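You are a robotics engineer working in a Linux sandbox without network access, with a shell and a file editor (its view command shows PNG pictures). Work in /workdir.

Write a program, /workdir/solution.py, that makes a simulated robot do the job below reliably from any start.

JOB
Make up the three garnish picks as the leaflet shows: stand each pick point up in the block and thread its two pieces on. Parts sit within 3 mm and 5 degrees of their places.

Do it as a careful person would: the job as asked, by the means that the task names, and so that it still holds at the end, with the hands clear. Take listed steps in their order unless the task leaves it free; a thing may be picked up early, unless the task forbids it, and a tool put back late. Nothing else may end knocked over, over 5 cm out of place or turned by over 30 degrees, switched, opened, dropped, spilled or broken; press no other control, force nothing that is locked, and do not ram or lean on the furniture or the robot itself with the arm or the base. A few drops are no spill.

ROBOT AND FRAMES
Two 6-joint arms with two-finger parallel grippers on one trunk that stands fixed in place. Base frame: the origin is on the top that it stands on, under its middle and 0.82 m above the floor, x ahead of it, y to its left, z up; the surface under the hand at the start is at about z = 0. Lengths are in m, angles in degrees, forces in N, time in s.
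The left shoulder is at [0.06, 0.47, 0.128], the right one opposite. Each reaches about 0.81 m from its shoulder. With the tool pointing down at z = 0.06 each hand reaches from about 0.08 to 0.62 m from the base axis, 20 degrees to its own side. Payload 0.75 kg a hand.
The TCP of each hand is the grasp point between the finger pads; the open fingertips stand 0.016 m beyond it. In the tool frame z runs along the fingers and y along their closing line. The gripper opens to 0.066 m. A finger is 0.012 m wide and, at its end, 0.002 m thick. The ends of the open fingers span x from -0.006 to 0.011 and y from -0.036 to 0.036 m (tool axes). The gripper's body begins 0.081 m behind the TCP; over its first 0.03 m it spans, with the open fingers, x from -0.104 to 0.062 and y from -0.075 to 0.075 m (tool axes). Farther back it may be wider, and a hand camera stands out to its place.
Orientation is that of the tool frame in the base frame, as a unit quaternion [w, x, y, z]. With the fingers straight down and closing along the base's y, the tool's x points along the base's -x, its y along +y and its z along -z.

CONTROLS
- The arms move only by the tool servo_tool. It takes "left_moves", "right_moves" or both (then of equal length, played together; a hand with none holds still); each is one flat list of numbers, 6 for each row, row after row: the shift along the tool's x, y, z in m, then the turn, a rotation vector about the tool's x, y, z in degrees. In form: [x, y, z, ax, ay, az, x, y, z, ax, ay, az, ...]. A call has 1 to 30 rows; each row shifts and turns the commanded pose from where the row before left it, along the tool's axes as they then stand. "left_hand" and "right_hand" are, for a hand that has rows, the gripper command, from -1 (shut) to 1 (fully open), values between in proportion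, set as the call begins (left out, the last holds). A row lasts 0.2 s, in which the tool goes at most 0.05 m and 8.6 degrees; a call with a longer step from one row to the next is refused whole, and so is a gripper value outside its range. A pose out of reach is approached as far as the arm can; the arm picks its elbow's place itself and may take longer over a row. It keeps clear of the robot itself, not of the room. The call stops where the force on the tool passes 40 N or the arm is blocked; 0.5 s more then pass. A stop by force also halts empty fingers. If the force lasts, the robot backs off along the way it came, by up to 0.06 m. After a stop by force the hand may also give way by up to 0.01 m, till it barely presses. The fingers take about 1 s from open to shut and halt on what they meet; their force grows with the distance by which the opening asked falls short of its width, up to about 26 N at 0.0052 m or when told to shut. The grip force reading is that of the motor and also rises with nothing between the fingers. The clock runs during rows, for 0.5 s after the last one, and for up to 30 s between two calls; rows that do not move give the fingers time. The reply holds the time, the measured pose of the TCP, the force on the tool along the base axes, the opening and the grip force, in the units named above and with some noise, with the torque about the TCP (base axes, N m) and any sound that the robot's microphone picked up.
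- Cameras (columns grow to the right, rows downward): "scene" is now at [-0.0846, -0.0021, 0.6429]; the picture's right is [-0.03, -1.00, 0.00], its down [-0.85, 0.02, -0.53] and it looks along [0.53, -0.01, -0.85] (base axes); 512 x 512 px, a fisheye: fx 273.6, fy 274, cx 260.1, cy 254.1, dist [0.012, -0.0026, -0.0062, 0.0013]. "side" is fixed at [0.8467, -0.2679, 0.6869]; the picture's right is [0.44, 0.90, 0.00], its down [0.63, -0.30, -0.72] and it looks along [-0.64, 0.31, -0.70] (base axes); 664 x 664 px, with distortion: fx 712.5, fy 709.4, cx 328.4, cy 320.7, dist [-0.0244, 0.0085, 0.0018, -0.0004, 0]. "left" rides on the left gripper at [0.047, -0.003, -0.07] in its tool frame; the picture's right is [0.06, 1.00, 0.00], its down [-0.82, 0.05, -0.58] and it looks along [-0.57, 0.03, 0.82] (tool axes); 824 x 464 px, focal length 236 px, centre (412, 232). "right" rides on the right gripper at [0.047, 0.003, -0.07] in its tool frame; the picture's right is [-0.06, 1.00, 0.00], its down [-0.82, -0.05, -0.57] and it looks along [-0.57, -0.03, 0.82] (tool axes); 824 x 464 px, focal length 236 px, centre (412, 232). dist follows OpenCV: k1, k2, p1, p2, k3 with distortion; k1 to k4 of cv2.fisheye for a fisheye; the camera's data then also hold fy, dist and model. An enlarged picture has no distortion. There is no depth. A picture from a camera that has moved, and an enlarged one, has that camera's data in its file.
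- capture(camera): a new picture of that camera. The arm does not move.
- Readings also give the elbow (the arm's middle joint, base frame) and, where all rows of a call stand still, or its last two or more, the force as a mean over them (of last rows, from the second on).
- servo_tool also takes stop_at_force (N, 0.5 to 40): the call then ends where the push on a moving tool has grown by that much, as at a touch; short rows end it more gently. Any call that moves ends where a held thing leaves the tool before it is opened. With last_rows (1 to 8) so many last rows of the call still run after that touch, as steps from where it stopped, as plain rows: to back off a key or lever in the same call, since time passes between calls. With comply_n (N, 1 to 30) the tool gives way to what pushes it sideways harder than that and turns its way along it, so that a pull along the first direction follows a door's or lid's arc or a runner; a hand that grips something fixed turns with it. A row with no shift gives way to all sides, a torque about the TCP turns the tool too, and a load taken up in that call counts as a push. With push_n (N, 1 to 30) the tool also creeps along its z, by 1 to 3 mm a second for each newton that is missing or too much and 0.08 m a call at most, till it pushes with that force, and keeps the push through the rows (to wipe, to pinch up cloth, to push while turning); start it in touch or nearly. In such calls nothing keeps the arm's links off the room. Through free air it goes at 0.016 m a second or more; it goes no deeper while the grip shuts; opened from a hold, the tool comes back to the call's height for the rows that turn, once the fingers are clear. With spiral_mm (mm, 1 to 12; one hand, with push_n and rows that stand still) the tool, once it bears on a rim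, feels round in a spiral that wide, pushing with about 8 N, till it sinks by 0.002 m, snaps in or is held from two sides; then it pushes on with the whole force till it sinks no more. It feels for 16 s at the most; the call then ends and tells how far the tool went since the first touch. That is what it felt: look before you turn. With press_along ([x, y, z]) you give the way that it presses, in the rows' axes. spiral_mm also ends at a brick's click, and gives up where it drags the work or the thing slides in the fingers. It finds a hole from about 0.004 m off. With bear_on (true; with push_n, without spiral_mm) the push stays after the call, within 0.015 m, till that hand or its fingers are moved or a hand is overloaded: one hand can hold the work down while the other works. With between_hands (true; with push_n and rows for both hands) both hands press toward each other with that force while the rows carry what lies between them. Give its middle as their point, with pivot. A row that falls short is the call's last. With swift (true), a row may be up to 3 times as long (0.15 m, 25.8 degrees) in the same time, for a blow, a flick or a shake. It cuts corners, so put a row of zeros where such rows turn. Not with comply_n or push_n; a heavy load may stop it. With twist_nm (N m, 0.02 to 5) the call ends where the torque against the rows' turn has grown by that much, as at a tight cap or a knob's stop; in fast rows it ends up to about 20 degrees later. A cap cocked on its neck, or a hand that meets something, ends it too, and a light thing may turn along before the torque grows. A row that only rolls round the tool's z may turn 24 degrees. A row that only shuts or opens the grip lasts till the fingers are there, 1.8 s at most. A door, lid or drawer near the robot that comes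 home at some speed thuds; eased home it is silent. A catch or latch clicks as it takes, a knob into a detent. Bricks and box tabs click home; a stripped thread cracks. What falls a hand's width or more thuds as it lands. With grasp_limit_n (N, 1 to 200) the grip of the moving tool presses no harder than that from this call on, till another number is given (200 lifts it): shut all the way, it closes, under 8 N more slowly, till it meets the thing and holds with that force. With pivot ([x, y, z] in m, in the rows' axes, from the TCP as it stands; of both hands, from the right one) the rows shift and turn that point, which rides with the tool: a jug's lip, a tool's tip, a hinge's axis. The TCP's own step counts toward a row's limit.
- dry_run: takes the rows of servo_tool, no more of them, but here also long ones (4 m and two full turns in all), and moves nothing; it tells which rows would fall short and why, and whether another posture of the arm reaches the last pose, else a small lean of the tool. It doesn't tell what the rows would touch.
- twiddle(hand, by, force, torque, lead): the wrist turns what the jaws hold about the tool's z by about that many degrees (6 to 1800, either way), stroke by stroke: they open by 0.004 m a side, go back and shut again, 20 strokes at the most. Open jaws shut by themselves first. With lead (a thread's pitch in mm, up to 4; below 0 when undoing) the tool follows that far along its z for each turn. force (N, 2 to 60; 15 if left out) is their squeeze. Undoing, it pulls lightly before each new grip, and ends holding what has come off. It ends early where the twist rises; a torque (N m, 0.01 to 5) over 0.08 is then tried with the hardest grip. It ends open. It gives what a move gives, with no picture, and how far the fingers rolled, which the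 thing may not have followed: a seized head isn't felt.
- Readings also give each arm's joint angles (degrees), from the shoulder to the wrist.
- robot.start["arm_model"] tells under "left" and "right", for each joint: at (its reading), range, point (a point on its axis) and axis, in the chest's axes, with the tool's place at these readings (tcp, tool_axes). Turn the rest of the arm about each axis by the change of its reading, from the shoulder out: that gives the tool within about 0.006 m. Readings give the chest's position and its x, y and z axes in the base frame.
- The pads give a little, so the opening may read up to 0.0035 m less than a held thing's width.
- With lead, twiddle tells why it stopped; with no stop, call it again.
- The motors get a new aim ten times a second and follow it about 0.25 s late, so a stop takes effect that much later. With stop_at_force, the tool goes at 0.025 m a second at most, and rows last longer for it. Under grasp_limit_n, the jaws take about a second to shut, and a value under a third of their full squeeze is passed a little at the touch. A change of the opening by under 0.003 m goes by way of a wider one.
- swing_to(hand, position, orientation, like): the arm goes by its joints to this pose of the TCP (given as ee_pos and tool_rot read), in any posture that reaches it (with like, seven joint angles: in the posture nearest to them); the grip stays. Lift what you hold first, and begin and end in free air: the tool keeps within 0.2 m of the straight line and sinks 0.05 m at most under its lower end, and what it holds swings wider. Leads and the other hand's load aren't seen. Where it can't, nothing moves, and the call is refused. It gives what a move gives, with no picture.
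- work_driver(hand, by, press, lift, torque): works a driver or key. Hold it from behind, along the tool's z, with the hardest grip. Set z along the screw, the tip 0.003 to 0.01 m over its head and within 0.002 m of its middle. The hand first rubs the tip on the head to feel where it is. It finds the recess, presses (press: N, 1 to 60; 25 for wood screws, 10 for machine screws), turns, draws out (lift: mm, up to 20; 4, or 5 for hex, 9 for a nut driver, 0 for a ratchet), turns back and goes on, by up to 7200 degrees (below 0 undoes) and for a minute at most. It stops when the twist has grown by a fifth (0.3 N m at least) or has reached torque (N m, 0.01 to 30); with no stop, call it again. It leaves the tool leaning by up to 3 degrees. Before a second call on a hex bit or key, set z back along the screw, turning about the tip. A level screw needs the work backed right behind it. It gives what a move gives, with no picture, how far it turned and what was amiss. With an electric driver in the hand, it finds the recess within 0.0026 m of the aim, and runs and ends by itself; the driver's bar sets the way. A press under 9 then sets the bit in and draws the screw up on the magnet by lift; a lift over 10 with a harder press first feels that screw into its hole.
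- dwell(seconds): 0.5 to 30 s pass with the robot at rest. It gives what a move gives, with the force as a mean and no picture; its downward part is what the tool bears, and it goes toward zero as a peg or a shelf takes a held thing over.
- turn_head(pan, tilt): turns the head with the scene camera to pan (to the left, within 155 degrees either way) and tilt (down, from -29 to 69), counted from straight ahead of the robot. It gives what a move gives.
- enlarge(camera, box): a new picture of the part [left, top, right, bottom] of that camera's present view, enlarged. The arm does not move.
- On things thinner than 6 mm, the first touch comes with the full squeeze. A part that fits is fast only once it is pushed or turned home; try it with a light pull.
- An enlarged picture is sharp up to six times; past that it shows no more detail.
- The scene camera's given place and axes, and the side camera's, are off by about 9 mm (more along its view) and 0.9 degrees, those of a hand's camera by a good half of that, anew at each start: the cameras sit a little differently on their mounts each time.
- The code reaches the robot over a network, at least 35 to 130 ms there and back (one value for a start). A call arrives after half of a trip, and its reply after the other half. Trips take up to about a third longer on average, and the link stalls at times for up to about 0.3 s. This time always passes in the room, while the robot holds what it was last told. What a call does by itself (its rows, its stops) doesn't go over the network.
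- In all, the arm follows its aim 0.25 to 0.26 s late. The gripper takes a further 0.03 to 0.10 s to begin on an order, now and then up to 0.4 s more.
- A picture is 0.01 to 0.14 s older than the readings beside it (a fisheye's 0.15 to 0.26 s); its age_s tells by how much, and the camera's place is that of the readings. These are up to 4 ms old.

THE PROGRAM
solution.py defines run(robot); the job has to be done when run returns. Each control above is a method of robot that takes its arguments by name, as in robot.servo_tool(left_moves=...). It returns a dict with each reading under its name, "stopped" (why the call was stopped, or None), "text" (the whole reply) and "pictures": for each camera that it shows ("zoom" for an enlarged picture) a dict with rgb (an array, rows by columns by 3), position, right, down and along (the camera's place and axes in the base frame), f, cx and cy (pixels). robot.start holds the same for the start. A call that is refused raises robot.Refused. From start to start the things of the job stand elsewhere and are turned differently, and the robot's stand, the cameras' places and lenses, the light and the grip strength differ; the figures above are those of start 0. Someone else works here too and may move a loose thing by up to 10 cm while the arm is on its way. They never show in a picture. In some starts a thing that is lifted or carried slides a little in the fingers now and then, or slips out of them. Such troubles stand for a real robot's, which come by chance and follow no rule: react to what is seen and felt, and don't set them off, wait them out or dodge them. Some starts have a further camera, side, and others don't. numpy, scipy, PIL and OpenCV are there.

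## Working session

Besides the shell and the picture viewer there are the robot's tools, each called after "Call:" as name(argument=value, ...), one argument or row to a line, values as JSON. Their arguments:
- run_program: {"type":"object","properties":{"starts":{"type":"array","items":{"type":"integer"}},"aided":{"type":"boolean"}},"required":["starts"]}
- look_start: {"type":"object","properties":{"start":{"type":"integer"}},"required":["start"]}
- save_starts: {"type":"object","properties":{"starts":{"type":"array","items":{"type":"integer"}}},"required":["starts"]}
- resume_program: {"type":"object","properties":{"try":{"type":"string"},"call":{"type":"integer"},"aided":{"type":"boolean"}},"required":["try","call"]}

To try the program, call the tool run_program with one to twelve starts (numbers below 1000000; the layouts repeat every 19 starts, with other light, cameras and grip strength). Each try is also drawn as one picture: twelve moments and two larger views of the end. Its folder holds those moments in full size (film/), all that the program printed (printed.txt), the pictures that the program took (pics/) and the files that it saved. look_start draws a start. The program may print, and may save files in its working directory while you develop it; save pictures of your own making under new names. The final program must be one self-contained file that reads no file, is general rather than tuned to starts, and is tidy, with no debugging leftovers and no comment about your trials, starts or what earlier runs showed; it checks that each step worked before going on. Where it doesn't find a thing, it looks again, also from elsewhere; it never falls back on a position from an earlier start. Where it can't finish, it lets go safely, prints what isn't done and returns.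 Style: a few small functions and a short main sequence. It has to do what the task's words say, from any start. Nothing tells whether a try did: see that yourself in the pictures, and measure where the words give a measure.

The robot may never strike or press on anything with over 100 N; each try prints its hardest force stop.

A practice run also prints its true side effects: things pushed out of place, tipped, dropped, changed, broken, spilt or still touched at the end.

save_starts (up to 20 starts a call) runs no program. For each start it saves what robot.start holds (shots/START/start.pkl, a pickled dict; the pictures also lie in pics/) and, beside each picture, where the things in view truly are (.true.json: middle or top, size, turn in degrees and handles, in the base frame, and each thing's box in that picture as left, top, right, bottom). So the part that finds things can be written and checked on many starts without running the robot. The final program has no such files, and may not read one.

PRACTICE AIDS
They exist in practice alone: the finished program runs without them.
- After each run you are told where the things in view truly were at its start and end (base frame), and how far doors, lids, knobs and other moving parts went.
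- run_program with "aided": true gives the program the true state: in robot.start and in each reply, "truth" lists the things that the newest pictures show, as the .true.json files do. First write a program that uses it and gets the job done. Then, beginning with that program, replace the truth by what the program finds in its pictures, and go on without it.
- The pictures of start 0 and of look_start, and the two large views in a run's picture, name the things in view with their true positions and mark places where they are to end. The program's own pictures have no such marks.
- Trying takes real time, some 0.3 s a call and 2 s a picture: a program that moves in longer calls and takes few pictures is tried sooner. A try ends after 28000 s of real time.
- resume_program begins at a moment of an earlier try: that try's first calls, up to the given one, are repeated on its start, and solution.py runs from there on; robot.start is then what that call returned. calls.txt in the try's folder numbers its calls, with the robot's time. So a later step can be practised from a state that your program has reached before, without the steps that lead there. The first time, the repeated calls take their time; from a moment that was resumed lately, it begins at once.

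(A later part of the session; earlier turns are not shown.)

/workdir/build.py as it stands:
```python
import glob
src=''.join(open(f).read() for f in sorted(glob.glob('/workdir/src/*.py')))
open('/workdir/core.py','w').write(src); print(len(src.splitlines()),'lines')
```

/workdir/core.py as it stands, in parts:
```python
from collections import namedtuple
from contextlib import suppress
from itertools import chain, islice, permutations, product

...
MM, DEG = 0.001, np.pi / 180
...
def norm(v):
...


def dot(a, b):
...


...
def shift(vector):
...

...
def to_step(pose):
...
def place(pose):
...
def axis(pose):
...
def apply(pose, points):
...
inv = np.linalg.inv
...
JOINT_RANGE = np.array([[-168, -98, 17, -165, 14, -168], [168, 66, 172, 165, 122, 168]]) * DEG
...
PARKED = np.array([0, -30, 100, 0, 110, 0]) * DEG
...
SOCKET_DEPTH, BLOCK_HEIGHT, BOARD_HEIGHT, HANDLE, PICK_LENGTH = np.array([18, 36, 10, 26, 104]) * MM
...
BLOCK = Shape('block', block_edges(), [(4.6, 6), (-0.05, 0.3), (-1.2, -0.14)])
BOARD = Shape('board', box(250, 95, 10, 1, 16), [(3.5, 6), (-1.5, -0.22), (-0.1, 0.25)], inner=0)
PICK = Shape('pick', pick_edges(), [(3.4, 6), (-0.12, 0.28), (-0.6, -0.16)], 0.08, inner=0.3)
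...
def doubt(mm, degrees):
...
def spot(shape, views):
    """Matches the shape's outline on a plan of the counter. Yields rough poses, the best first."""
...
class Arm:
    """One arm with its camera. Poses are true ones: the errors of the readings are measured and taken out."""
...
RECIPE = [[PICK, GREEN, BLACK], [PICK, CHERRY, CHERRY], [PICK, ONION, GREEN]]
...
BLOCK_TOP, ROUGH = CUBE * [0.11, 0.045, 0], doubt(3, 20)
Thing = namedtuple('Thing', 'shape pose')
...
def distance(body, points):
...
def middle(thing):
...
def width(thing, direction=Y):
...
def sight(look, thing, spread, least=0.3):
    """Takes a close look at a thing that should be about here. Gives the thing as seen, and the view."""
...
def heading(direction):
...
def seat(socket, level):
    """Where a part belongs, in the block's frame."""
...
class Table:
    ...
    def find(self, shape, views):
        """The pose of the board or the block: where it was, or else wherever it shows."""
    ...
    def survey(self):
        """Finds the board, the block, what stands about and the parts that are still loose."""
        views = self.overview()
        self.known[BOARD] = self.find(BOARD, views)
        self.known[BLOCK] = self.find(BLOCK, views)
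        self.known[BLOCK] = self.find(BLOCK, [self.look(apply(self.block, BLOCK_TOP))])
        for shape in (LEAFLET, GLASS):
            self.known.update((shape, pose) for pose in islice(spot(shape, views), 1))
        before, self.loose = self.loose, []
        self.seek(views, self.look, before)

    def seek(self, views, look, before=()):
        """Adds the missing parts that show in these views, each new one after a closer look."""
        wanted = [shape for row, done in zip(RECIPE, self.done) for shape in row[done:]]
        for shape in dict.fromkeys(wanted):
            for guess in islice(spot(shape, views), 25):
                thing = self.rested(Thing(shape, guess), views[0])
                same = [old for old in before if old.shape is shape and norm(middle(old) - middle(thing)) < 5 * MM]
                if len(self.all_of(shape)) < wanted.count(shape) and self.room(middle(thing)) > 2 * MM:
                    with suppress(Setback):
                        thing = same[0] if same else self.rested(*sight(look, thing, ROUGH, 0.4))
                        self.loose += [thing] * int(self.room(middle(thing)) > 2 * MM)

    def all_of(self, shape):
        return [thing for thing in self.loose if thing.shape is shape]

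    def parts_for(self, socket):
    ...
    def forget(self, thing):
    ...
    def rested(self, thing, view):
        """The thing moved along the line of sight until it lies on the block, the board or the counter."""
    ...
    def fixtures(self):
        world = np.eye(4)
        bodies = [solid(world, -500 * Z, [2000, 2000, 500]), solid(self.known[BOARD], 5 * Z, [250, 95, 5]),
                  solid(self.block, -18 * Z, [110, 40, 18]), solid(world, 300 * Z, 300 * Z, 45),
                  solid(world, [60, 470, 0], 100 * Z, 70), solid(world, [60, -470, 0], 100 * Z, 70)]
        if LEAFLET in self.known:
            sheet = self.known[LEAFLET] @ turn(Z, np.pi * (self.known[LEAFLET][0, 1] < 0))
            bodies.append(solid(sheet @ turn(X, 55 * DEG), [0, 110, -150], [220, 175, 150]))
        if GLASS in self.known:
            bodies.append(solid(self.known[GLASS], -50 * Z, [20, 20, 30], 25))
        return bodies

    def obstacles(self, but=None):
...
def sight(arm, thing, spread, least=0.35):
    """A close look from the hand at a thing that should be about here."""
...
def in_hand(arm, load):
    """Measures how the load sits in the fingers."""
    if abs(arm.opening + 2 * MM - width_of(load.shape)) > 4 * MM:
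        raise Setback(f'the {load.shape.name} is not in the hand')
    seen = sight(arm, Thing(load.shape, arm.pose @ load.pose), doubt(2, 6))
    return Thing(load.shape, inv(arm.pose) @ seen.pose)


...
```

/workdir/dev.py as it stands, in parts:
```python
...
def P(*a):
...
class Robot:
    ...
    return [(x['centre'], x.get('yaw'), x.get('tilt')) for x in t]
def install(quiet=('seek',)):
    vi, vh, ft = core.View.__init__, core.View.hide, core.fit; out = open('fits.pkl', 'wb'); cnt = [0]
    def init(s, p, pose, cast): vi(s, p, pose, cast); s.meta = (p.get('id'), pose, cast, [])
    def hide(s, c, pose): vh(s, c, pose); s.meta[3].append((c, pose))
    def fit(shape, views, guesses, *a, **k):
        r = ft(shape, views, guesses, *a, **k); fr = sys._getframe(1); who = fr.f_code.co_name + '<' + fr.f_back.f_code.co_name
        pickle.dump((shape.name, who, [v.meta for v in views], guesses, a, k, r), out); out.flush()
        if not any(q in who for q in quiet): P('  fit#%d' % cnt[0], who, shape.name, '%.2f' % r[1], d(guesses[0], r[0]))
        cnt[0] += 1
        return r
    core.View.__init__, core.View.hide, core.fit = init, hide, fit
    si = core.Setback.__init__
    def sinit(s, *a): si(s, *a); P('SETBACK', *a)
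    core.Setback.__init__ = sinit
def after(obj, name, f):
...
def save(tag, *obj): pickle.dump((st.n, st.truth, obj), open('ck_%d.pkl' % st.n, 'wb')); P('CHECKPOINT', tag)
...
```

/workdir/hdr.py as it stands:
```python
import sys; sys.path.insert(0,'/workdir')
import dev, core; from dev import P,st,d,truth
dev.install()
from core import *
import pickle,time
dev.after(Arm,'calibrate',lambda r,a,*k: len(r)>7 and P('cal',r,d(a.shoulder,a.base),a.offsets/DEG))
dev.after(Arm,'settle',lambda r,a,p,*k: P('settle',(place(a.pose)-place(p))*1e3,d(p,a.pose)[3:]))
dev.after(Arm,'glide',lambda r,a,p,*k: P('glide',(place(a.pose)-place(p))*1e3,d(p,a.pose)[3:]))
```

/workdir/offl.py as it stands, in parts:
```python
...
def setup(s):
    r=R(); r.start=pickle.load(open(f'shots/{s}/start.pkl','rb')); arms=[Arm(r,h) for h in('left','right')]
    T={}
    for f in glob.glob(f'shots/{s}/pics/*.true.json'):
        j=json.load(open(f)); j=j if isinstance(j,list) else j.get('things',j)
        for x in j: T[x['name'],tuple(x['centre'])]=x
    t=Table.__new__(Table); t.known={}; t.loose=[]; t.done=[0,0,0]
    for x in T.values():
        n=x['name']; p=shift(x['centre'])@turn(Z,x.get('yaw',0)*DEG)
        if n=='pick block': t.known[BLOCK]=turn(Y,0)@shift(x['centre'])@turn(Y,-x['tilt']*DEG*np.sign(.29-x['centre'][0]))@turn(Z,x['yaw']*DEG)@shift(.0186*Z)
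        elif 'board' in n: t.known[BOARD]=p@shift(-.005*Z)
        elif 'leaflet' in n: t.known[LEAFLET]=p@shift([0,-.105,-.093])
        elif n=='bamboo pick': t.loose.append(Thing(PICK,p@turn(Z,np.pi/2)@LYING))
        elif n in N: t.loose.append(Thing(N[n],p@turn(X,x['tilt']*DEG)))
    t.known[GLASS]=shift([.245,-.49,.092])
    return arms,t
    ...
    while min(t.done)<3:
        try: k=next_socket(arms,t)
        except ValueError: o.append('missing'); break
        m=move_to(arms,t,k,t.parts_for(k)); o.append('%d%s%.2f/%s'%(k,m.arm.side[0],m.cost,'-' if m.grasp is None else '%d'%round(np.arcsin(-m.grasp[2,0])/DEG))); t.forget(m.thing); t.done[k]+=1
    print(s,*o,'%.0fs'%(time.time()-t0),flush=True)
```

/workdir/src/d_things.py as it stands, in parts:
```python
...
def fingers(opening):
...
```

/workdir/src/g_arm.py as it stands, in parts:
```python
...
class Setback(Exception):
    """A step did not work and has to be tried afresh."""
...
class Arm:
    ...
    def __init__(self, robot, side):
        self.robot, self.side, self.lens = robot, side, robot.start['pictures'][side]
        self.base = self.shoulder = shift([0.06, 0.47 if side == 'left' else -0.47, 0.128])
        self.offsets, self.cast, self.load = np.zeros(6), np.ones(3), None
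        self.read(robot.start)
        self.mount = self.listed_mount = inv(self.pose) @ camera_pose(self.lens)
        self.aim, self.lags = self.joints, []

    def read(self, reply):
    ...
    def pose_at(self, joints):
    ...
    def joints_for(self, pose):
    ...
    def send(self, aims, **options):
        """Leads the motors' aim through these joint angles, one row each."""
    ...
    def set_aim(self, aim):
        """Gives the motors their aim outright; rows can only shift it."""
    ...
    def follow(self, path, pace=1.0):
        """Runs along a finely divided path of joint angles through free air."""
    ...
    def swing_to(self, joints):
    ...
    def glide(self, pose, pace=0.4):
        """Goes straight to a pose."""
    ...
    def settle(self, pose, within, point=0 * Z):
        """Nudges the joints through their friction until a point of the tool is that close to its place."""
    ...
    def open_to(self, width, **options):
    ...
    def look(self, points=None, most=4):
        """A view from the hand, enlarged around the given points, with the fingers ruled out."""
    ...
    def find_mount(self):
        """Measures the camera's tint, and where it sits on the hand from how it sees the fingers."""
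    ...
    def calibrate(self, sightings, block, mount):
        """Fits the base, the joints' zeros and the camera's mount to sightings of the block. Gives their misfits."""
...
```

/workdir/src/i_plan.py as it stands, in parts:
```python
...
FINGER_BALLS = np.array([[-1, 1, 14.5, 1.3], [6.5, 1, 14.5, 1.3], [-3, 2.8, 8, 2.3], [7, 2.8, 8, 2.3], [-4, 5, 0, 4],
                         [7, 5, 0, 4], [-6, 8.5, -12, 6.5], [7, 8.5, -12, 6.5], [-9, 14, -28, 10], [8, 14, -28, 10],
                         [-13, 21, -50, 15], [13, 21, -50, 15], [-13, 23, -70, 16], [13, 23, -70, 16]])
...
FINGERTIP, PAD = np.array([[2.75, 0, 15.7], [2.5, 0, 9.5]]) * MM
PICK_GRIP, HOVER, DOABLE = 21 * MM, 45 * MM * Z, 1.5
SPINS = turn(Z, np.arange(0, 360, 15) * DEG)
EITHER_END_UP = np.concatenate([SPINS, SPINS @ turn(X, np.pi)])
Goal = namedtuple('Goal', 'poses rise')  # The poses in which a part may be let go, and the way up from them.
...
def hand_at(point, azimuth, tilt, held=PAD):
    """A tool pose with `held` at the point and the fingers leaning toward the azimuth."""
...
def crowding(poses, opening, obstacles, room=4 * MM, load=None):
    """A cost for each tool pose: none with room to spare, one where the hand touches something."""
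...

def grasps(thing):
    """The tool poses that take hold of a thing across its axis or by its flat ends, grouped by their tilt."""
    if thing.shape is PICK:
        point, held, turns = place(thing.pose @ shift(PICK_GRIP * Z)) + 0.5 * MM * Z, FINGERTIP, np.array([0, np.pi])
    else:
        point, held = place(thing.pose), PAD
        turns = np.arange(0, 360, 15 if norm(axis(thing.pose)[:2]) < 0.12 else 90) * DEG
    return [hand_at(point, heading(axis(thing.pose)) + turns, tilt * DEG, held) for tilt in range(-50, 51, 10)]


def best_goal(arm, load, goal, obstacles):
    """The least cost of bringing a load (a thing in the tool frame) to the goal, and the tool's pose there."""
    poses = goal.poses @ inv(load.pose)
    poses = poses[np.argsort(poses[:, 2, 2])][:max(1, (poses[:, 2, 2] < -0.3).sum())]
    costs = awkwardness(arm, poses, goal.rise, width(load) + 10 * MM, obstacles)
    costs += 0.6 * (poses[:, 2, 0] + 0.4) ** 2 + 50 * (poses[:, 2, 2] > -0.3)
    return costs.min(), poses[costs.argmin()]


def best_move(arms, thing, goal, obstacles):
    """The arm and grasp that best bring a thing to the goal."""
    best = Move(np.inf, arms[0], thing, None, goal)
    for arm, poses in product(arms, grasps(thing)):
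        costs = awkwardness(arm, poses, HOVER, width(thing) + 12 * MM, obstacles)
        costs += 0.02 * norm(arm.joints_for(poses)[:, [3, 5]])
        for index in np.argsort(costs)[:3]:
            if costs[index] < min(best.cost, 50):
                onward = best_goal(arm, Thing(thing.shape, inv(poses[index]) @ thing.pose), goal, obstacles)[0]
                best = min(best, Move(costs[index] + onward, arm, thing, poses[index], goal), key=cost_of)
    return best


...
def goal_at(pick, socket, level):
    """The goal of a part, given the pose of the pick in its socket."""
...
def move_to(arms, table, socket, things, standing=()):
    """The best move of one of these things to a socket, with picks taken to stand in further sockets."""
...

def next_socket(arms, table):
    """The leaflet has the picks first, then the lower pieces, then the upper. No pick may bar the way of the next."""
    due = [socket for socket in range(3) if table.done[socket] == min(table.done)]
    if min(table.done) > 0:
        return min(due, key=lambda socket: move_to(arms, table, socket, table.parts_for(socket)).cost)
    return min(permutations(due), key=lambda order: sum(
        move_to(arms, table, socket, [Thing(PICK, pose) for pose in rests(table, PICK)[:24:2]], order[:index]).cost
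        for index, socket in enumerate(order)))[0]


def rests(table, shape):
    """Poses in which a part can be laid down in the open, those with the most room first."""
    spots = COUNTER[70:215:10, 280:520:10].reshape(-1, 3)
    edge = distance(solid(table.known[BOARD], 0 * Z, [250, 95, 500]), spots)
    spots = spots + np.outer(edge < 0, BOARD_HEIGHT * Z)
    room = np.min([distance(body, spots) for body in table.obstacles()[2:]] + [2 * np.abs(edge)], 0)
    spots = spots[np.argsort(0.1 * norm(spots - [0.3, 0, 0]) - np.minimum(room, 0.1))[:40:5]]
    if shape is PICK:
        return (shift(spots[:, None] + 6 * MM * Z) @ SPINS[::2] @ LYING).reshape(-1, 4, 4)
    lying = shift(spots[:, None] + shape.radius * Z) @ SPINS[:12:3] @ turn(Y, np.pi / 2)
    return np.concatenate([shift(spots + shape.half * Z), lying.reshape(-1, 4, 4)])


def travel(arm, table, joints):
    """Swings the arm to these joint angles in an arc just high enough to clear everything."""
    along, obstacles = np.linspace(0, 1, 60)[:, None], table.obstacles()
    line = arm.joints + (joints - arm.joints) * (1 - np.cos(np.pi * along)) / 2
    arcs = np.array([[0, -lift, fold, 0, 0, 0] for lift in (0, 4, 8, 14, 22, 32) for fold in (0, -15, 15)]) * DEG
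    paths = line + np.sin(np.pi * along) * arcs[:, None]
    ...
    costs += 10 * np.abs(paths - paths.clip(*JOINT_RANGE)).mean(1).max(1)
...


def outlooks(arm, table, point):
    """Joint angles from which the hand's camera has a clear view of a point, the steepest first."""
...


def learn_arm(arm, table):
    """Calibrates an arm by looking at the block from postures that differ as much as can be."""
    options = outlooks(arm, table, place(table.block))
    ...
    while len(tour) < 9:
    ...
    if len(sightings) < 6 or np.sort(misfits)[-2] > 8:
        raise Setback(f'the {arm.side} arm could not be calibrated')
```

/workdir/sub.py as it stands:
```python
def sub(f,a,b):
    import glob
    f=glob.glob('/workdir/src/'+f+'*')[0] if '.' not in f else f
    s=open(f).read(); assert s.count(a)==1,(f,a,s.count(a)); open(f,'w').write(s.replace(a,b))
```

```bash
cd /workdir && python - <<'E'
from sub import sub
s=open('src/i_plan.py').read()
i=s.index('def grasps'); j=s.index('def best_goal')
s=s[:i]+'''def grasps(thing):
    """The tool poses that take hold of a thing across its axis or by its flat ends, grouped by their tilt."""
    turns = np.arange(0, 360, 15) * DEG
    endwise = np.abs(np.sin(turns)) * norm(axis(thing.pose)[:2])
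    if thing.shape is PICK:
        point, held, turns = place(thing.pose @ shift(PICK_GRIP * Z)) + 0.5 * MM * Z, FINGERTIP, turns[::12]
    else:
        point, held, turns = place(thing.pose), PAD, turns[(endwise < 0.24) | (endwise > 0.98)]
    return [hand_at(point, heading(axis(thing.pose)) + turns, tilt * DEG, held) for tilt in range(-50, 51, 10)]


'''+s[j:]
i=s.index('def next_socket'); j=s.index('def rests')
s=s[:i]+'''def next_move(arms, table):
    """The next socket and its move: picks first, then lower pieces, then upper, and no pick barring a later one."""
    due = [socket for socket in range(3) if table.done[socket] == min(table.done)]
    if min(table.done) > 0:
        moves = {socket: move_to(arms, table, socket, table.parts_for(socket)) for socket in due}
        return min(moves.items(), key=lambda item: item[1].cost)
    options = [[pick] for pick in table.all_of(PICK)] + [[Thing(PICK, pose) for pose in rests(table, PICK)[:12:3]]]
    move = cache(lambda socket, option, standing: move_to(arms, table, socket, options[option], standing))

    def total(plan):
        return sum(min(move(socket, pick, plan[0][:index]).cost, move(socket, -1, plan[0][:index]).cost + DOABLE)
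                   for index, (socket, pick) in enumerate(zip(*plan)))
    sockets, picks = min(product(permutations(due), permutations(range(len(options) - 1))), key=total)
    return sockets[0], move(sockets[0], picks[0], ())


'''+s[j:]
s=s.replace('45 * MM * Z, 1.5','45 * MM * Z, 1.0')
open('src/i_plan.py','w').write(s)
sub('a_','from itertools','from functools import cache\nfrom itertools')
sub('h_','''            self.known.update((shape, pose) for pose in islice(spot(shape, views), 1))''','''            poses = (pose for pose in spot(shape, views) if distance(self.fixtures()[2], apply(pose, shape.points)).min() > 0)
            self.known.update((shape, pose) for pose in islice(poses, 1))''')
sub('offl.py','''        try: k=next_socket(arms,t)''','''        try: k,m=next_move(arms,t)''')
sub('offl.py','''m=move_to(arms,t,k,t.parts_for(k)); o.append(''','''if m.cost>.7 and m.grasp is not None:
            ob=t.obstacles(m.thing); L=Thing(m.thing.shape,inv(m.grasp)@m.thing.pose); c,g=best_goal(m.arm,L,m.goal,ob)
            print('   ',m.thing.shape.name,place(m.thing.pose),'grasp',m.arm.joints_for(m.grasp)/DEG,[(i,round(float(crowding(m.grasp,width(L)+.012,[b])),2)) for i,b in enumerate(ob) if crowding(m.grasp,width(L)+.012,[b])>.05],'goal %.2f'%c,m.arm.joints_for(g)/DEG,[(i,round(float(crowding(g,width(L)+.01,[b])),2)) for i,b in enumerate(ob) if crowding(g,width(L)+.01,[b])>.05])
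        o.append(''')
sub('offl.py',"shift([.245,-.49,.092])","shift([.245,t.known[BOARD][1,3]-.51,.092])")
E
python build.py; export OPENBLAS_NUM_THREADS=1; (python offl.py 0 1 2 3 4 5 6 7 8 9 > v/a.txt 2>&1 & python offl.py 10 11 12 13 14 15 16 17 18 > v/b.txt 2>&1; wait); cat v/a.txt v/b.txt
```

```text
889 lines
    pick [0.23 0.17 0.02] grasp [-48.15  20.53 104.01 -15.75  69.83 -40.82] [(2, 0.52)] goal 0.28 [ -81.61   28.51  112.54   83.35   69.38 -138.36] [(2, 0.11)]
0 0l0.81/-20 1l0.13/-40 2l0.13/-40 0l0.04/20 2r0.08/10 1r0.08/10 0r0.05/30 1r0.09/10 2l0.44/-20 10s
1 0l0.16/-30 1l0.16/-30 2l0.09/-40 0l0.00/20 1l0.06/0 2l0.06/0 0l0.00/20 2l0.00/20 1r0.32/30 9s
    pick [0.24 0.17 0.02] grasp [-46.8   20.05 104.8  -15.68  69.61 -40.43] [(2, 0.6)] goal 0.28 [ -81.92   36.84   95.63   79.42   71.56 -129.49] [(2, 0.11)]
2 1l0.90/-20 0l0.13/-40 2l0.13/-40 0l0.00/20 1r0.08/10 2r0.08/10 2r0.00/20 0l0.03/30 1l0.08/10 10s
3 0l0.20/-30 1l0.12/-40 2l0.30/-20 0l0.00/20 1r0.08/10 2l0.09/10 0l0.01/20 2r0.03/20 1r0.21/-40 9s
4 0l0.36/-40 1l0.22/-50 2l0.26/-50 0r0.05/20 1r0.07/10 2r0.11/0 0r0.02/10 1r0.07/10 2r0.64/-20 9s
5 0l0.09/-40 1l0.09/-40 2l0.09/-40 0r0.00/30 1r0.06/0 2r0.13/10 0r0.00/20 2l0.01/10 1r0.06/0 9s
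6 0l0.12/-40 1l0.13/-40 2l0.22/-30 0l0.00/20 1r0.08/-30 2r0.13/20 2l0.00/20 1l0.29/-20 0r0.40/-40 9s
    pick [0.23 0.17 0.02] grasp [-48.15  20.53 104.01 -15.75  69.83 -40.82] [(2, 0.52)] goal 0.29 [ -34.61   20.5   128.92 -110.26   55.53  149.48] [(2, 0.11)]
7 0l0.82/-20 1l0.13/-40 2l0.13/-40 0l0.00/20 1r0.04/20 2r0.08/10 0r0.01/30 2r0.05/20 1r0.09/10 9s
8 0l0.18/-50 1l0.21/-40 2l0.25/-40 0r0.02/20 1r0.10/10 2r0.09/10 2r0.03/20 0r0.03/20 1r0.11/10 9s
    pick [ 0.23 -0.03  0.02] grasp [58.02 38.64 72.3  17.11 80.41 53.46] [(2, 0.52)] goal 0.28 [ 81.15  26.18 117.3  -84.62  68.85 140.91] [(2, 0.11)]
9 1l0.15/-40 0r0.82/-20 2r0.31/-30 0r0.03/10 1r0.09/10 2r0.24/0 0l0.01/30 2r0.11/0 1r0.13/10 10s
    pick [0.23 0.17 0.02] grasp [-47.29  18.81 106.84 -16.45  68.28 -42.29] [(2, 0.46)] goal 0.28 [ -81.51   28.44  112.7    81.21   71.17 -138.71] [(2, 0.11)]
10 0l0.76/-20 1l0.13/-40 2l0.13/-40 0l0.01/20 1r0.08/10 2r0.08/10 2r0.01/20 0r0.04/30 1r0.11/10 10s
    pick [0.22 0.19 0.02] grasp [-47.25  15.17 112.66 -16.98  65.97 -42.41] [(2, 0.52)] goal 0.28 [ -84.07   45.74   77.59   74.05   77.62 -121.25] [(2, 0.11)]
11 1l0.13/-40 2l0.82/-20 0l0.13/-40 2r0.08/10 1l0.09/10 0r0.10/40 0r0.04/30 1r0.11/20 2r0.50/-20 9s
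    pick [0.26 0.16 0.02] grasp [-45.88  24.38  97.56 -14.33  73.27 -37.89] [] goal 50.20 [-66.7   67.18  36.24 -72.78  28.78  81.4 ] [(1, 0.21), (2, 0.11)]
    pick [0.27 0.2  0.02] grasp [-36.39  32.1   92.6  -21.29  90.   -27.67] [] goal 50.22 [-63.02  73.91  11.23 -30.96  54.14  42.01] []
12 0l0.58/-30 1l50.21/-20 2l50.25/-40 0r0.01/20 2r0.08/10 1r0.10/20 2r0.02/20 0r0.03/20 1r0.15/30 11s
    pick [0.23 0.17 0.02] grasp [-47.88  19.27 106.08 -16.58  68.43 -42.88] [(2, 0.6)] goal 0.28 [ -81.59   28.91  111.73   80.98   71.3  -138.2 ] [(2, 0.11)]
13 0l0.90/-20 1l0.13/-40 2l0.13/-40 1l0.03/-20 0r0.07/30 2r0.09/10 2r0.03/20 0r0.05/30 1r0.08/10 9s
14 0l0.22/-30 1l0.13/-40 2l0.13/-40 0r0.03/20 1r0.09/10 2r0.09/10 0r0.03/10 2r0.03/10 1r0.15/10 10s
    pick [0.24 0.16 0.02] grasp [-48.18  21.5  102.41 -15.42  70.66 -40.18] [(2, 0.57)] goal 0.28 [ -81.44   28.61  112.35   84.19   68.66 -138.17] [(2, 0.11)]
15 0l0.86/-20 1l0.13/-40 2l0.13/-40 0l0.00/20 1r0.08/10 2r0.09/10 0l0.01/20 1r0.10/10 2r0.40/-40 9s
16 0l0.14/-40 1l0.13/-40 2l0.37/-30 0r0.01/20 1r0.08/10 2r0.08/10 0r0.03/10 2r0.05/20 1r0.10/0 10s
    pick [0.23 0.18 0.02] grasp [-46.52  18.39 107.51 -15.43  68.88 -39.05] [(2, 0.52)] goal 0.28 [ -81.2    26.41  116.83   84.49   68.9  -140.66] [(2, 0.11)]
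    cherry [ 0.43 -0.19  0.01] grasp [  39.15   20.23  107.4    -8.77   33.24 -159.32] [(0, 0.08)] goal 0.17 [ 83.01  42.33  75.31 -75.    74.93 114.41] []
17 0l0.81/-20 1l0.13/-40 2l0.12/-40 0l0.02/20 2r0.08/10 1l0.08/10 0l0.02/20 2l0.40/-40 1r0.74/-20 8s
18 0l0.20/-30 1l0.20/-30 2l0.16/-40 0l0.00/20 1r0.08/10 2r0.10/10 0r0.03/10 1r0.08/10 2r0.44/-20 8s
```

```bash
cd /workdir && python - <<'E'
from sub import sub
sub('i_','[-6, 8.5, -12, 6.5], [7, 8.5, -12, 6.5], [-9, 14, -28, 10], [8, 14, -28, 10]','[-6, 8, -12, 6.5], [7, 8, -12, 6.5], [-9, 12.5, -28, 9.5], [8, 12.5, -28, 9.5]')
sub('i_','width(thing) + 12 * MM','width(thing) + GAPE')
sub('i_','width(load) + 10 * MM','width(load) + GAPE')
sub('i_','PICK_GRIP, HOVER, DOABLE = 21 * MM,','PICK_GRIP, GAPE, HOVER, DOABLE = 21 * MM, 10 * MM,')
sub('h_','[110, 40, 18]','[108, 38, 18]')
s=open('src/i_plan.py').read()
s=s[:s.index('def travel')]+s[s.index('def outlooks'):s.index('def learn_arm')].rstrip()+'\n'
open('src/i_plan.py','w').write(s)
sub('g_','self.aim, self.lags = self.joints, []','self.lags = []\n        self.set_aim(self.joints)')
E
cat > src/j_skill.py <<'E'


# ---- Skills ----

def travel(arm, table, joints):
    """Swings the arm to these joint angles in an arc just high enough to clear everything."""
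    along, obstacles = np.linspace(0, 1, 60)[:, None], table.obstacles()
    line = arm.joints + (joints - arm.joints) * (1 - np.cos(np.pi * along)) / 2
    arcs = np.array([[0, -lift, fold, 0, 0, 0] for lift in (0, 4, 8, 14, 22, 32) for fold in (0, -15, 15)]) * DEG
    paths = line + np.sin(np.pi * along) * arcs[:, None]
    costs = crowding(arm.pose_at(paths), arm.opening, obstacles, 30 * MM, arm.load).mean(1) + 0.05 * norm(arcs)
    costs += 10 * np.abs(paths - paths.clip(*JOINT_RANGE)).mean(1).max(1)
    arm.follow(paths[costs.argmin()])


def park(arm, table):
    if norm(arm.joints - PARKED) > 5 * DEG:
        arm.set_aim(arm.aim)
        travel(arm, table, PARKED)


def learn_arm(arm, table):
    """Calibrates an arm by looking at the block from postures that differ as much as can be."""
    park(arm, table)
    arm.find_mount()
    table.survey()
    block, mount, options = table.block, arm.mount, outlooks(arm, table, place(table.block))
    tour, sightings = [options[0]], []
    while len(tour) < 9:
        tour.append(options[norm((options[:, None] - tour) * [2, 2, 1.5, 1, 1.5, 0.4]).min(1).argmax()])
    while tour:
        travel(arm, table, tour.pop(0))
        view = arm.look(apply(block, BLOCK_TOP))
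        with suppress(Setback):
            sightings.append((arm.joints, inv(view.pose) @ table.find(BLOCK, [view])))
            misfits = arm.calibrate(sightings, block, mount)
        tour.sort(key=lambda joints: np.abs(joints - arm.joints).max())
    park(arm, table)
    moved = table.find(BLOCK, [table.look(apply(block, BLOCK_TOP))]) - block
    if len(sightings) < 6 or np.sort(misfits)[-2] > 6 or norm(place(moved)) > 2 * MM:
        raise Setback(f'the {arm.side} arm could not be calibrated')


def search(arms, table):
    """Looks from the hands for parts that the head does not see."""
    behind_block = place(table.block) * [1.2, 1.2, 0]
    for point in [behind_block] + [np.array([x, y, 0]) for y in (0, 0.3, -0.3) for x in (0.45, 0.15)]:
        arm = arms[int(point[1] < 0)]
        for joints in outlooks(arm, table, point)[:1] if table.missing() else []:
            travel(arm, table, joints)
            table.seek([arm.look()], arm.look)
            park(arm, table)


def in_hand(arm):
    """Measures how the load sits in the fingers."""
    shape, pose = arm.load
    if arm.opening < width(arm.load) - 6 * MM:
        arm.load = None
        raise Setback(f'the {shape.name} is not in the hand')
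    seen = sight(arm.look, Thing(shape, arm.pose @ pose), doubt(2, 6))[0]
    arm.load = Thing(shape, inv(arm.pose) @ seen.pose)


def fetch(table, move):
    """Looks at a part from above, takes hold of it and lifts it."""
    arm = move.arm
    arm.open_to(0.04)
    travel(arm, table, arm.joints_for(shift(HOVER) @ move.grasp))
    table.forget(move.thing)
    seen, view = sight(arm.look, move.thing, ROUGH)
    thing = table.rested(seen, view) if norm(middle(table.rested(seen, view)) - middle(seen)) < 6 * MM else seen
    grasp = np.concatenate(grasps(thing))
    grasp = grasp[norm(to_step(inv(move.grasp) @ grasp)[:, 3:]).argmin()]
    load = Thing(thing.shape, inv(grasp) @ thing.pose)
    if best_goal(arm, load, move.goal, table.obstacles())[0] > move.cost + 0.3:
        table.loose.append(thing)
        raise Setback(f'the {thing.shape.name} lies otherwise than it seemed')
    arm.open_to(width(load) + GAPE)
    arm.glide(shift(HOVER / 2) @ grasp)
    arm.settle(shift(HOVER / 2) @ grasp, 2 * MM)
    try:
        arm.glide(shift(1.5 * MM * Z) @ grasp, 0.2)
        arm.settle(grasp, 0.8 * MM)
        arm.open_to(0, grasp_limit_n=200 if thing.shape is PICK else 7)
        arm.load = load
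    finally:
        arm.glide(shift(HOVER) @ grasp)
    in_hand(arm)


def carry(arm, table, goal):
    """Brings the load over its goal. Gives the tool's pose at the goal."""
    cost, pose = best_goal(arm, arm.load, goal, table.obstacles())
    if cost > 2 * DOABLE:
        raise Setback(f'the {arm.load.shape.name} cannot be placed as it is held')
    travel(arm, table, arm.joints_for(shift(goal.rise) @ pose))
    return pose


def nearest(arm, goal):
    """The tool pose at the goal that takes the least turning from here."""
    poses = goal.poses @ inv(arm.load.pose)
    return poses[norm(to_step(inv(arm.pose) @ poses)[:, 3:]).argmin()]


def let_go(arm):
    opening, arm.load = width(arm.load) + GAPE, None
    arm.open_to(opening)


def stand(arm, pick, socket):
    """Feels the held pick into its socket."""
    pose = shift((SOCKET_DEPTH - MM) * axis(pick)) @ nearest(arm, goal_at(pick, socket, 0))
    arm.glide(shift(4 * MM * axis(pick)) @ pose)
    arm.settle(pose, 0.8 * MM, place(arm.load.pose))
    with suppress(Setback):
        arm.send([arm.aim] * 2, push_n=3, spiral_mm=5, press_along=(-axis(arm.load.pose)).tolist())
    if dot(place(pose - arm.pose), axis(pick)) < 11 * MM:
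        raise Setback('the pick did not go into its socket')


def thread(arm, pick, socket, level):
    """Lines the held piece up with the pick's point and slides it down."""
    goal = goal_at(pick, socket, level)
    pose = nearest(arm, goal)
    gap = 32 * MM - arm.load.shape.half
    arm.glide(shift(goal.rise - (gap - 7 * MM) * axis(pick)) @ pose)
    arm.settle(shift(goal.rise - (gap - 3 * MM) * axis(pick)) @ pose, MM, place(arm.load.pose))
    arm.glide(shift(goal.rise - (gap + 12 * MM) * axis(pick)) @ pose, 0.1)
    before = arm.load
    in_hand(arm)
    if norm(place(before.pose - arm.load.pose)) > 4 * MM:
        raise Setback(f'the {before.shape.name} did not go onto the point')
    arm.glide(pose, 0.15)


def mount(arm, table, socket):
    """Puts the load in its place at a socket and checks that it stays there."""
    level, shape = table.done[socket], arm.load.shape
    goal = goal_at(table.block @ seat(socket, 0), socket, level)
    carry(arm, table, goal)
    in_hand(arm)
    above, block = arm.pose, table.find(BLOCK, [arm.look(apply(table.block, BLOCK_TOP))])
    if norm(place(block - table.block)) > 6 * MM:
        raise Setback('the block has moved')
    pick = block @ seat(socket, 0)
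    try:
        if level == 0:
            stand(arm, pick, socket)
        else:
            thread(arm, sight(arm.look, Thing(PICK, pick), doubt(0.3, 1))[0].pose, socket, level)
        let_go(arm)
        seen = sight(arm.look, Thing(shape, block @ seat(socket, level)), doubt(1, 3))[0]
    finally:
        arm.glide(above, 0.3)
    table.done[socket] += 1


def lay_down(arm, table, goal):
    pose = carry(arm, table, goal)
    arm.glide(shift(4 * MM * Z) @ pose, 0.2)
    with suppress(Setback):
        arm.settle(shift(MM * Z) @ pose, MM)
    let_go(arm)
    arm.glide(shift(goal.rise) @ pose)


# ---- The job ----

def advance(arms, table):
    """Brings the next part to its place, or else to where it can be taken better."""
    try:
        table.survey()
        search(arms, table)
        socket, move = next_move(arms, table)
        detour = relay(arms, table, socket, move)
        fetch(table, detour or move)
        if detour:
            lay_down(detour.arm, table, detour.goal)
        else:
            mount(move.arm, table, socket)
    finally:
        for arm in arms:
            if arm.load:
                lay_down(arm, table, Goal(rests(table, arm.load.shape), HOVER))
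            park(arm, table)


def persist(action, *arguments, tries=6):
    for _ in range(tries - 1):
        with suppress(Setback):
            return action(*arguments)
    return action(*arguments)
E
python - <<'E'
from sub import sub
sub('i_','''def outlooks''','''def relay(arms, table, socket, move):
    """For a move that cannot well be done: a move to a resting place from which it can."""
    if move.cost > DOABLE:
        shape, obstacles = move.thing.shape, table.obstacles(but=move.thing)
        poses = rests(table, shape)
        costs = np.array([best_move(arms, Thing(shape, pose), move.goal, obstacles).cost for pose in poses])
        poses = poses[costs < costs.min() + 0.2][:, None] @ (SPINS[::6] if shape is PICK else EITHER_END_UP)
        detour = best_move(arms, move.thing, Goal(poses.reshape(-1, 4, 4), HOVER), obstacles)
        return detour if detour.cost + costs.min() + 0.3 < move.cost else None


def outlooks''')
sub('h_','''    def all_of(''','''    def missing(self):
        wanted = Counter(shape for row, done in zip(RECIPE, self.done) for shape in row[done:])
        return wanted - Counter(thing.shape for thing in self.loose)

    def all_of(''')
sub('h_','''        wanted = [shape for row, done in zip(RECIPE, self.done) for shape in row[done:]]
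        for shape in dict.fromkeys(wanted):''','''        for shape in self.missing():''')
sub('h_','len(self.all_of(shape)) < wanted.count(shape) and','shape in self.missing() and')
sub('a_','import namedtuple','import Counter, namedtuple')
sub('dev.py',"quiet=('seek',)","quiet=('survey','learn_arm','__init__')")
E
python build.py; cat >> hdr.py <<'E'
dev.after(core,'next_move',lambda r,*a: P('NEXT',r[0],r[1].arm.side,r[1].thing.shape.name,'%.2f'%r[1].cost,place(r[1].thing.pose),None if r[1].grasp is None else round(np.arcsin(-r[1].grasp[2,0])/DEG)))
dev.after(core,'relay',lambda r,*a: r and P('RELAY',r.arm.side,'%.2f'%r.cost))
def full(robot,arms=None,table=None):
    if arms is None:
        arms=[Arm(robot,h) for h in ('left','right')]
        for a in arms: a.swing_to(PARKED)
        table=persist(Table,robot)
        for a in arms: persist(learn_arm,a,table)
    while min(table.done)<3:
        dev.save(table.done,arms,table); persist(advance,arms,table,tries=2)
    P('cpu',time.process_time())
E
cat hdr.py > solution.py; cat >> solution.py <<'E'
def run(robot): full(dev.Robot(robot))
E
```

```text
1028 lines
```

Call:
run_program(
  starts=[0,3],
  aided=true,
)

```text
start 0: the program crashed; ended at 331 s after 157 calls; force stops 0; side effects: none; picture: runs/018_start0/film.png
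truly, at the start (base frame, m): pick block middle [0.31, 0.02, 0.028], turned -90.0 degrees; bamboo pick middle [0.287, 0.166, 0.016], turned -90.0 degrees; green olive middle [0.181, 0.0, 0.013], turned -146.0 degrees; black olive middle [0.167, -0.18, 0.012], turned 93.0 degrees; bamboo pick middle [0.287, 0.208, 0.016], turned -90.0 degrees; pitted cherry middle [0.316, -0.279, 0.01], turned 8.0 degrees; pitted cherry middle [0.153, 0.059, 0.01], turned 21.0 degrees; bamboo pick middle [0.287, 0.25, 0.016], turned -90.0 degrees; pearl onion middle [0.218, -0.187, 0.02], turned 152.0 degrees; green olive middle [0.165, 0.155, 0.009], turned -41.0 degrees; teal garnish board middle [0.29, 0.02, 0.005], turned -90.0 degrees; garnish leaflet middle [0.65, -0.08, 0.133], turned -97.0 degrees; top tool unit drawer middle [0.18, -0.022, -0.128], slid to 0.0 (shut 0.0, open 0.475)
truly, at the end (base frame, m): pick block middle [0.31, 0.02, 0.028], turned -90.0 degrees; bamboo pick middle [0.417, 0.118, 0.006], turned 152.0 degrees; green olive middle [0.181, 0.0, 0.013], turned -146.0 degrees; black olive middle [0.167, -0.18, 0.012], turned 93.0 degrees; bamboo pick middle [0.287, 0.208, 0.016], turned -90.0 degrees; pitted cherry middle [0.316, -0.279, 0.01], turned 8.0 degrees; pitted cherry middle [0.153, 0.059, 0.01], turned 21.0 degrees; bamboo pick middle [0.287, 0.25, 0.016], turned -90.0 degrees; pearl onion middle [0.218, -0.187, 0.02], turned 152.0 degrees; green olive middle [0.165, 0.155, 0.009], turned -41.0 degrees; tumbler middle [0.245, -0.49, 0.046], turned -90.0 degrees; shot glass middle [0.235, 0.63, 0.03], turned -90.0 degrees; coaster middle [0.26, -0.61, 0.003], turned -90.0 degrees; shot glass middle [0.235, 0.71, 0.03], turned -90.0 degrees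; coaster middle [0.25, -0.74, 0.003], turned -70.0 degrees; soda button middle [0.065, -0.74, 0.041], slid to -0.0 (shut 0.0, open 0.004)
truly, parts that move: top tool unit drawer slides from 0 (shut) to 475 (open) mm: 0 at the start, 0 to 0 on the way, 0 at the end; soda button slides from 0 (shut) to 4 (open) mm: -0 at the start, -0 to -0 on the way, -0 at the end
Traceback (most recent call last):
  File "solution.py", line 20, in run
    def run(robot): full(dev.Robot(robot))
                    ~~~~^^^^^^^^^^^^^^^^^^
  File "solution.py", line 18, in full
    dev.save(table.done,arms,table); persist(advance,arms,table,tries=2)
                                     ~~~~~~~^^^^^^^^^^^^^^^^^^^^^^^^^^^^
  File "/workdir/core.py", line 1028, in persist
    return action(*arguments)
  File "/workdir/core.py", line 1016, in advance
    mount(move.arm, table, socket)
    ~~~~~^^^^^^^^^^^^^^^^^^^^^^^^^
  File "/workdir/core.py", line 978, in mount
    above, block = arm.pose, table.find(BLOCK, [arm.look(apply(table.block, BLOCK_TOP))])
                             ~~~~~~~~~~^^^^^^^^^^^^^^^^^^^^^^^^^^^^^^^^^^^^^^^^^^^^^^^^^^
  File "/workdir/core.py", line 624, in find
    raise Setback(f'the {shape.name} is not to be seen')
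core.Setback: the block is not to be seen

start 3: the program crashed; ended at 835 s after 465 calls; force stops 0; side effects: none; picture: runs/018_start3/film.png
truly, at the start (base frame, m): pick block middle [0.259, 0.041, 0.027], turned -7.0 degrees; bamboo pick middle [0.287, 0.166, 0.016], turned -90.0 degrees; green olive middle [0.208, -0.059, 0.023], turned -162.0 degrees; black olive middle [0.14, -0.144, 0.012], turned -169.0 degrees; bamboo pick middle [0.287, 0.208, 0.016], turned -90.0 degrees; pitted cherry middle [0.31, -0.09, 0.02], turned -167.0 degrees; pitted cherry middle [0.177, -0.117, 0.01], turned -94.0 degrees; bamboo pick middle [0.287, 0.25, 0.016], turned -90.0 degrees; pearl onion middle [0.151, -0.1, 0.01], turned 1.0 degrees; green olive middle [0.165, -0.218, 0.013], turned -108.0 degrees; teal garnish board middle [0.29, 0.02, 0.005], turned -90.0 degrees; garnish leaflet middle [0.572, -0.046, 0.133], turned -73.0 degrees; tumbler middle [0.245, -0.49, 0.046], turned -90.0 degrees; top tool unit drawer middle [0.18, -0.022, -0.128], slid to 0.0 (shut 0.0, open 0.475)
truly, at the end (base frame, m): pick block middle [0.259, 0.041, 0.027], turned -7.0 degrees; bamboo pick middle [0.19, 0.057, 0.081], turned 173.0 degrees; green olive middle [0.189, 0.058, 0.068], turned -115.0 degrees; black olive middle [0.318, 0.202, 0.022], turned -160.0 degrees; bamboo pick middle [0.259, 0.049, 0.082], turned 174.0 degrees; pitted cherry middle [0.259, 0.049, 0.066], turned 164.0 degrees; pitted cherry middle [0.177, -0.117, 0.01], turned -94.0 degrees; bamboo pick middle [0.329, 0.04, 0.083], turned 173.0 degrees; pearl onion middle [0.33, 0.04, 0.067], turned 21.0 degrees; green olive middle [0.165, -0.218, 0.013], turned -108.0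 degrees; tumbler middle [0.245, -0.49, 0.046], turned -90.0 degrees; shot glass middle [0.235, 0.63, 0.03], turned -90.0 degrees; coaster middle [0.26, -0.61, 0.003], turned -90.0 degrees; shot glass middle [0.235, 0.71, 0.03], turned -90.0 degrees; coaster middle [0.25, -0.74, 0.003], turned -70.0 degrees; soda button middle [0.065, -0.74, 0.041], slid to -0.0 (shut 0.0, open 0.004)
truly, parts that move: top tool unit drawer slides from 0 (shut) to 475 (open) mm: 0 at the start, 0 to 0 on the way, 0 at the end; soda button slides from 0 (shut) to 4 (open) mm: -0 at the start, -0 to -0 on the way, -0 at the end; second tool unit drawer slides from 0 (shut) to 475 (open) mm: 0 at the start, 0 to 0 on the way, 0 at the end
Traceback (most recent call last):
  File "solution.py", line 20, in run
    def run(robot): full(dev.Robot(robot))
                    ~~~~^^^^^^^^^^^^^^^^^^
  File "solution.py", line 18, in full
    dev.save(table.done,arms,table); persist(advance,arms,table,tries=2)
                                     ~~~~~~~^^^^^^^^^^^^^^^^^^^^^^^^^^^^
  File "/workdir/core.py", line 1028, in persist
    return action(*arguments)
  File "/workdir/core.py", line 1010, in advance
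    socket, move = next_move(arms, table)
                   ~~~~~~~~~^^^^^^^^^^^^^
  File "/workdir/dev.py", line 49, in w
    r = g(*a, **k); f(r, *a, **k); return r
  File "/workdir/core.py", line 792, in next_move
    moves = {socket: move_to(arms, table, socket, table.parts_for(socket)) for socket in due}
                     ~~~~~~~^^^^^^^^^^^^^^^^^^^^^^^^^^^^^^^^^^^^^^^^^^^^^^
  File "/workdir/core.py", line 785, in move_to
    return min((best_move(arms, thing, goal, table.obstacles(but=thing) + more) for thing in things), key=cost_of)
ValueError: min() iterable argument is empty
```

```bash
cd /workdir && sed -n '/CHECKPOINT/,$p' runs/018_start0/log.txt | cut -c1-150 | head -150
```

```text
[89 174] CHECKPOINT [0, 0, 0]
[96 174] NEXT 0 left pick 0.34 [0.24 0.15 0.02] -20
[99 191]   fit#42 sight<fetch pick 0.58 [ 2.83  0.04  1.21 -0.06  0.03 -0.84]
[101 196] glide [-1.1   2.38 -3.79] [-0.23  0.41  0.38]
[103 199] settle [-0.95  1.11 -0.64] [0.04 0.05 0.09]
[104 202] glide [-2.17  2.56 -2.21] [-0.39  0.51 -0.06]
[107 208] settle [ 0.45 -0.56  0.01] [ 0.11 -0.08 -0.32]
[109 213] glide [-2.25  1.8  -1.94] [-0.32  0.52  0.11]
[110 213]   fit#43 sight<in_hand pick 0.73 [ 0.51 -0.51 -0.53  0.13  0.79  2.35]
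[112 220]   fit#44 sight<in_hand pick 0.85 [-0.21 -0.46  0.73 -0.13  0.51 -0.09]
[113 220]   fit#45 find<mount block 0.00 [ 0.  0.  0. -0.  0.  0.]
[113 220]   fit#46 find<mount block 0.14 [  5.99   2.94 -25.2   -9.1    8.84  -3.54]
[113 220]   fit#47 find<mount block 0.18 [-31.49  -1.17 -17.91 -12.87  -0.6   -2.42]
[113 220] SETBACK the block is not to be seen
[116 234] glide [-2.27  0.6   0.19] [0.33 0.09 0.1 ]
[118 238] settle [-0.04  0.48  0.16] [0.03 0.08 0.3 ]
[120 243] glide [ 0.14 -0.46  0.83] [-0.23 -0.1  -0.14]
[131 252]   fit#51 sight<seek pick 0.62 [-2.33 -1.21  0.71  0.14  0.03  0.61]
[131 252] NEXT 0 left pick 0.30 [0.45 0.15 0.01] -20
[135 272]   fit#52 sight<fetch pick 0.68 [-0.31  0.54  0.49 -0.18 -1.01 -2.99]
[137 277] glide [-0.6   0.57  0.06] [-0.05 -0.11  0.22]
[137 277] settle [-0.6   0.57  0.06] [-0.05 -0.11  0.22]
[138 280] glide [-0.2  -0.46 -0.7 ] [-0.12 -0.22  0.31]
[139 282] settle [ 0.21 -0.16  0.4 ] [-0.15 -0.11  0.14]
[141 287] glide [-1.29  1.21 -2.35] [0.29 0.01 0.08]
[142 287]   fit#53 sight<in_hand pick 0.83 [ 0.88 -0.53  0.06 -0.39  0.55  2.31]
[145 297]   fit#54 sight<in_hand pick 0.78 [ 0.1  -0.68  0.56 -0.17  0.44 -2.32]
[146 297]   fit#55 find<mount block 0.00 [ 0.  0.  0. -0. -0.  0.]
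[146 297] SETBACK the block is not to be seen
[149 311] glide [1.45 0.44 0.27] [-0.12  0.   -0.12]
[152 316] settle [-0.1   0.5   0.27] [-0.21 -0.29 -0.15]
[154 322] glide [ 0.13 -0.26 -0.47] [-0.4  -0.27 -0.06]
```

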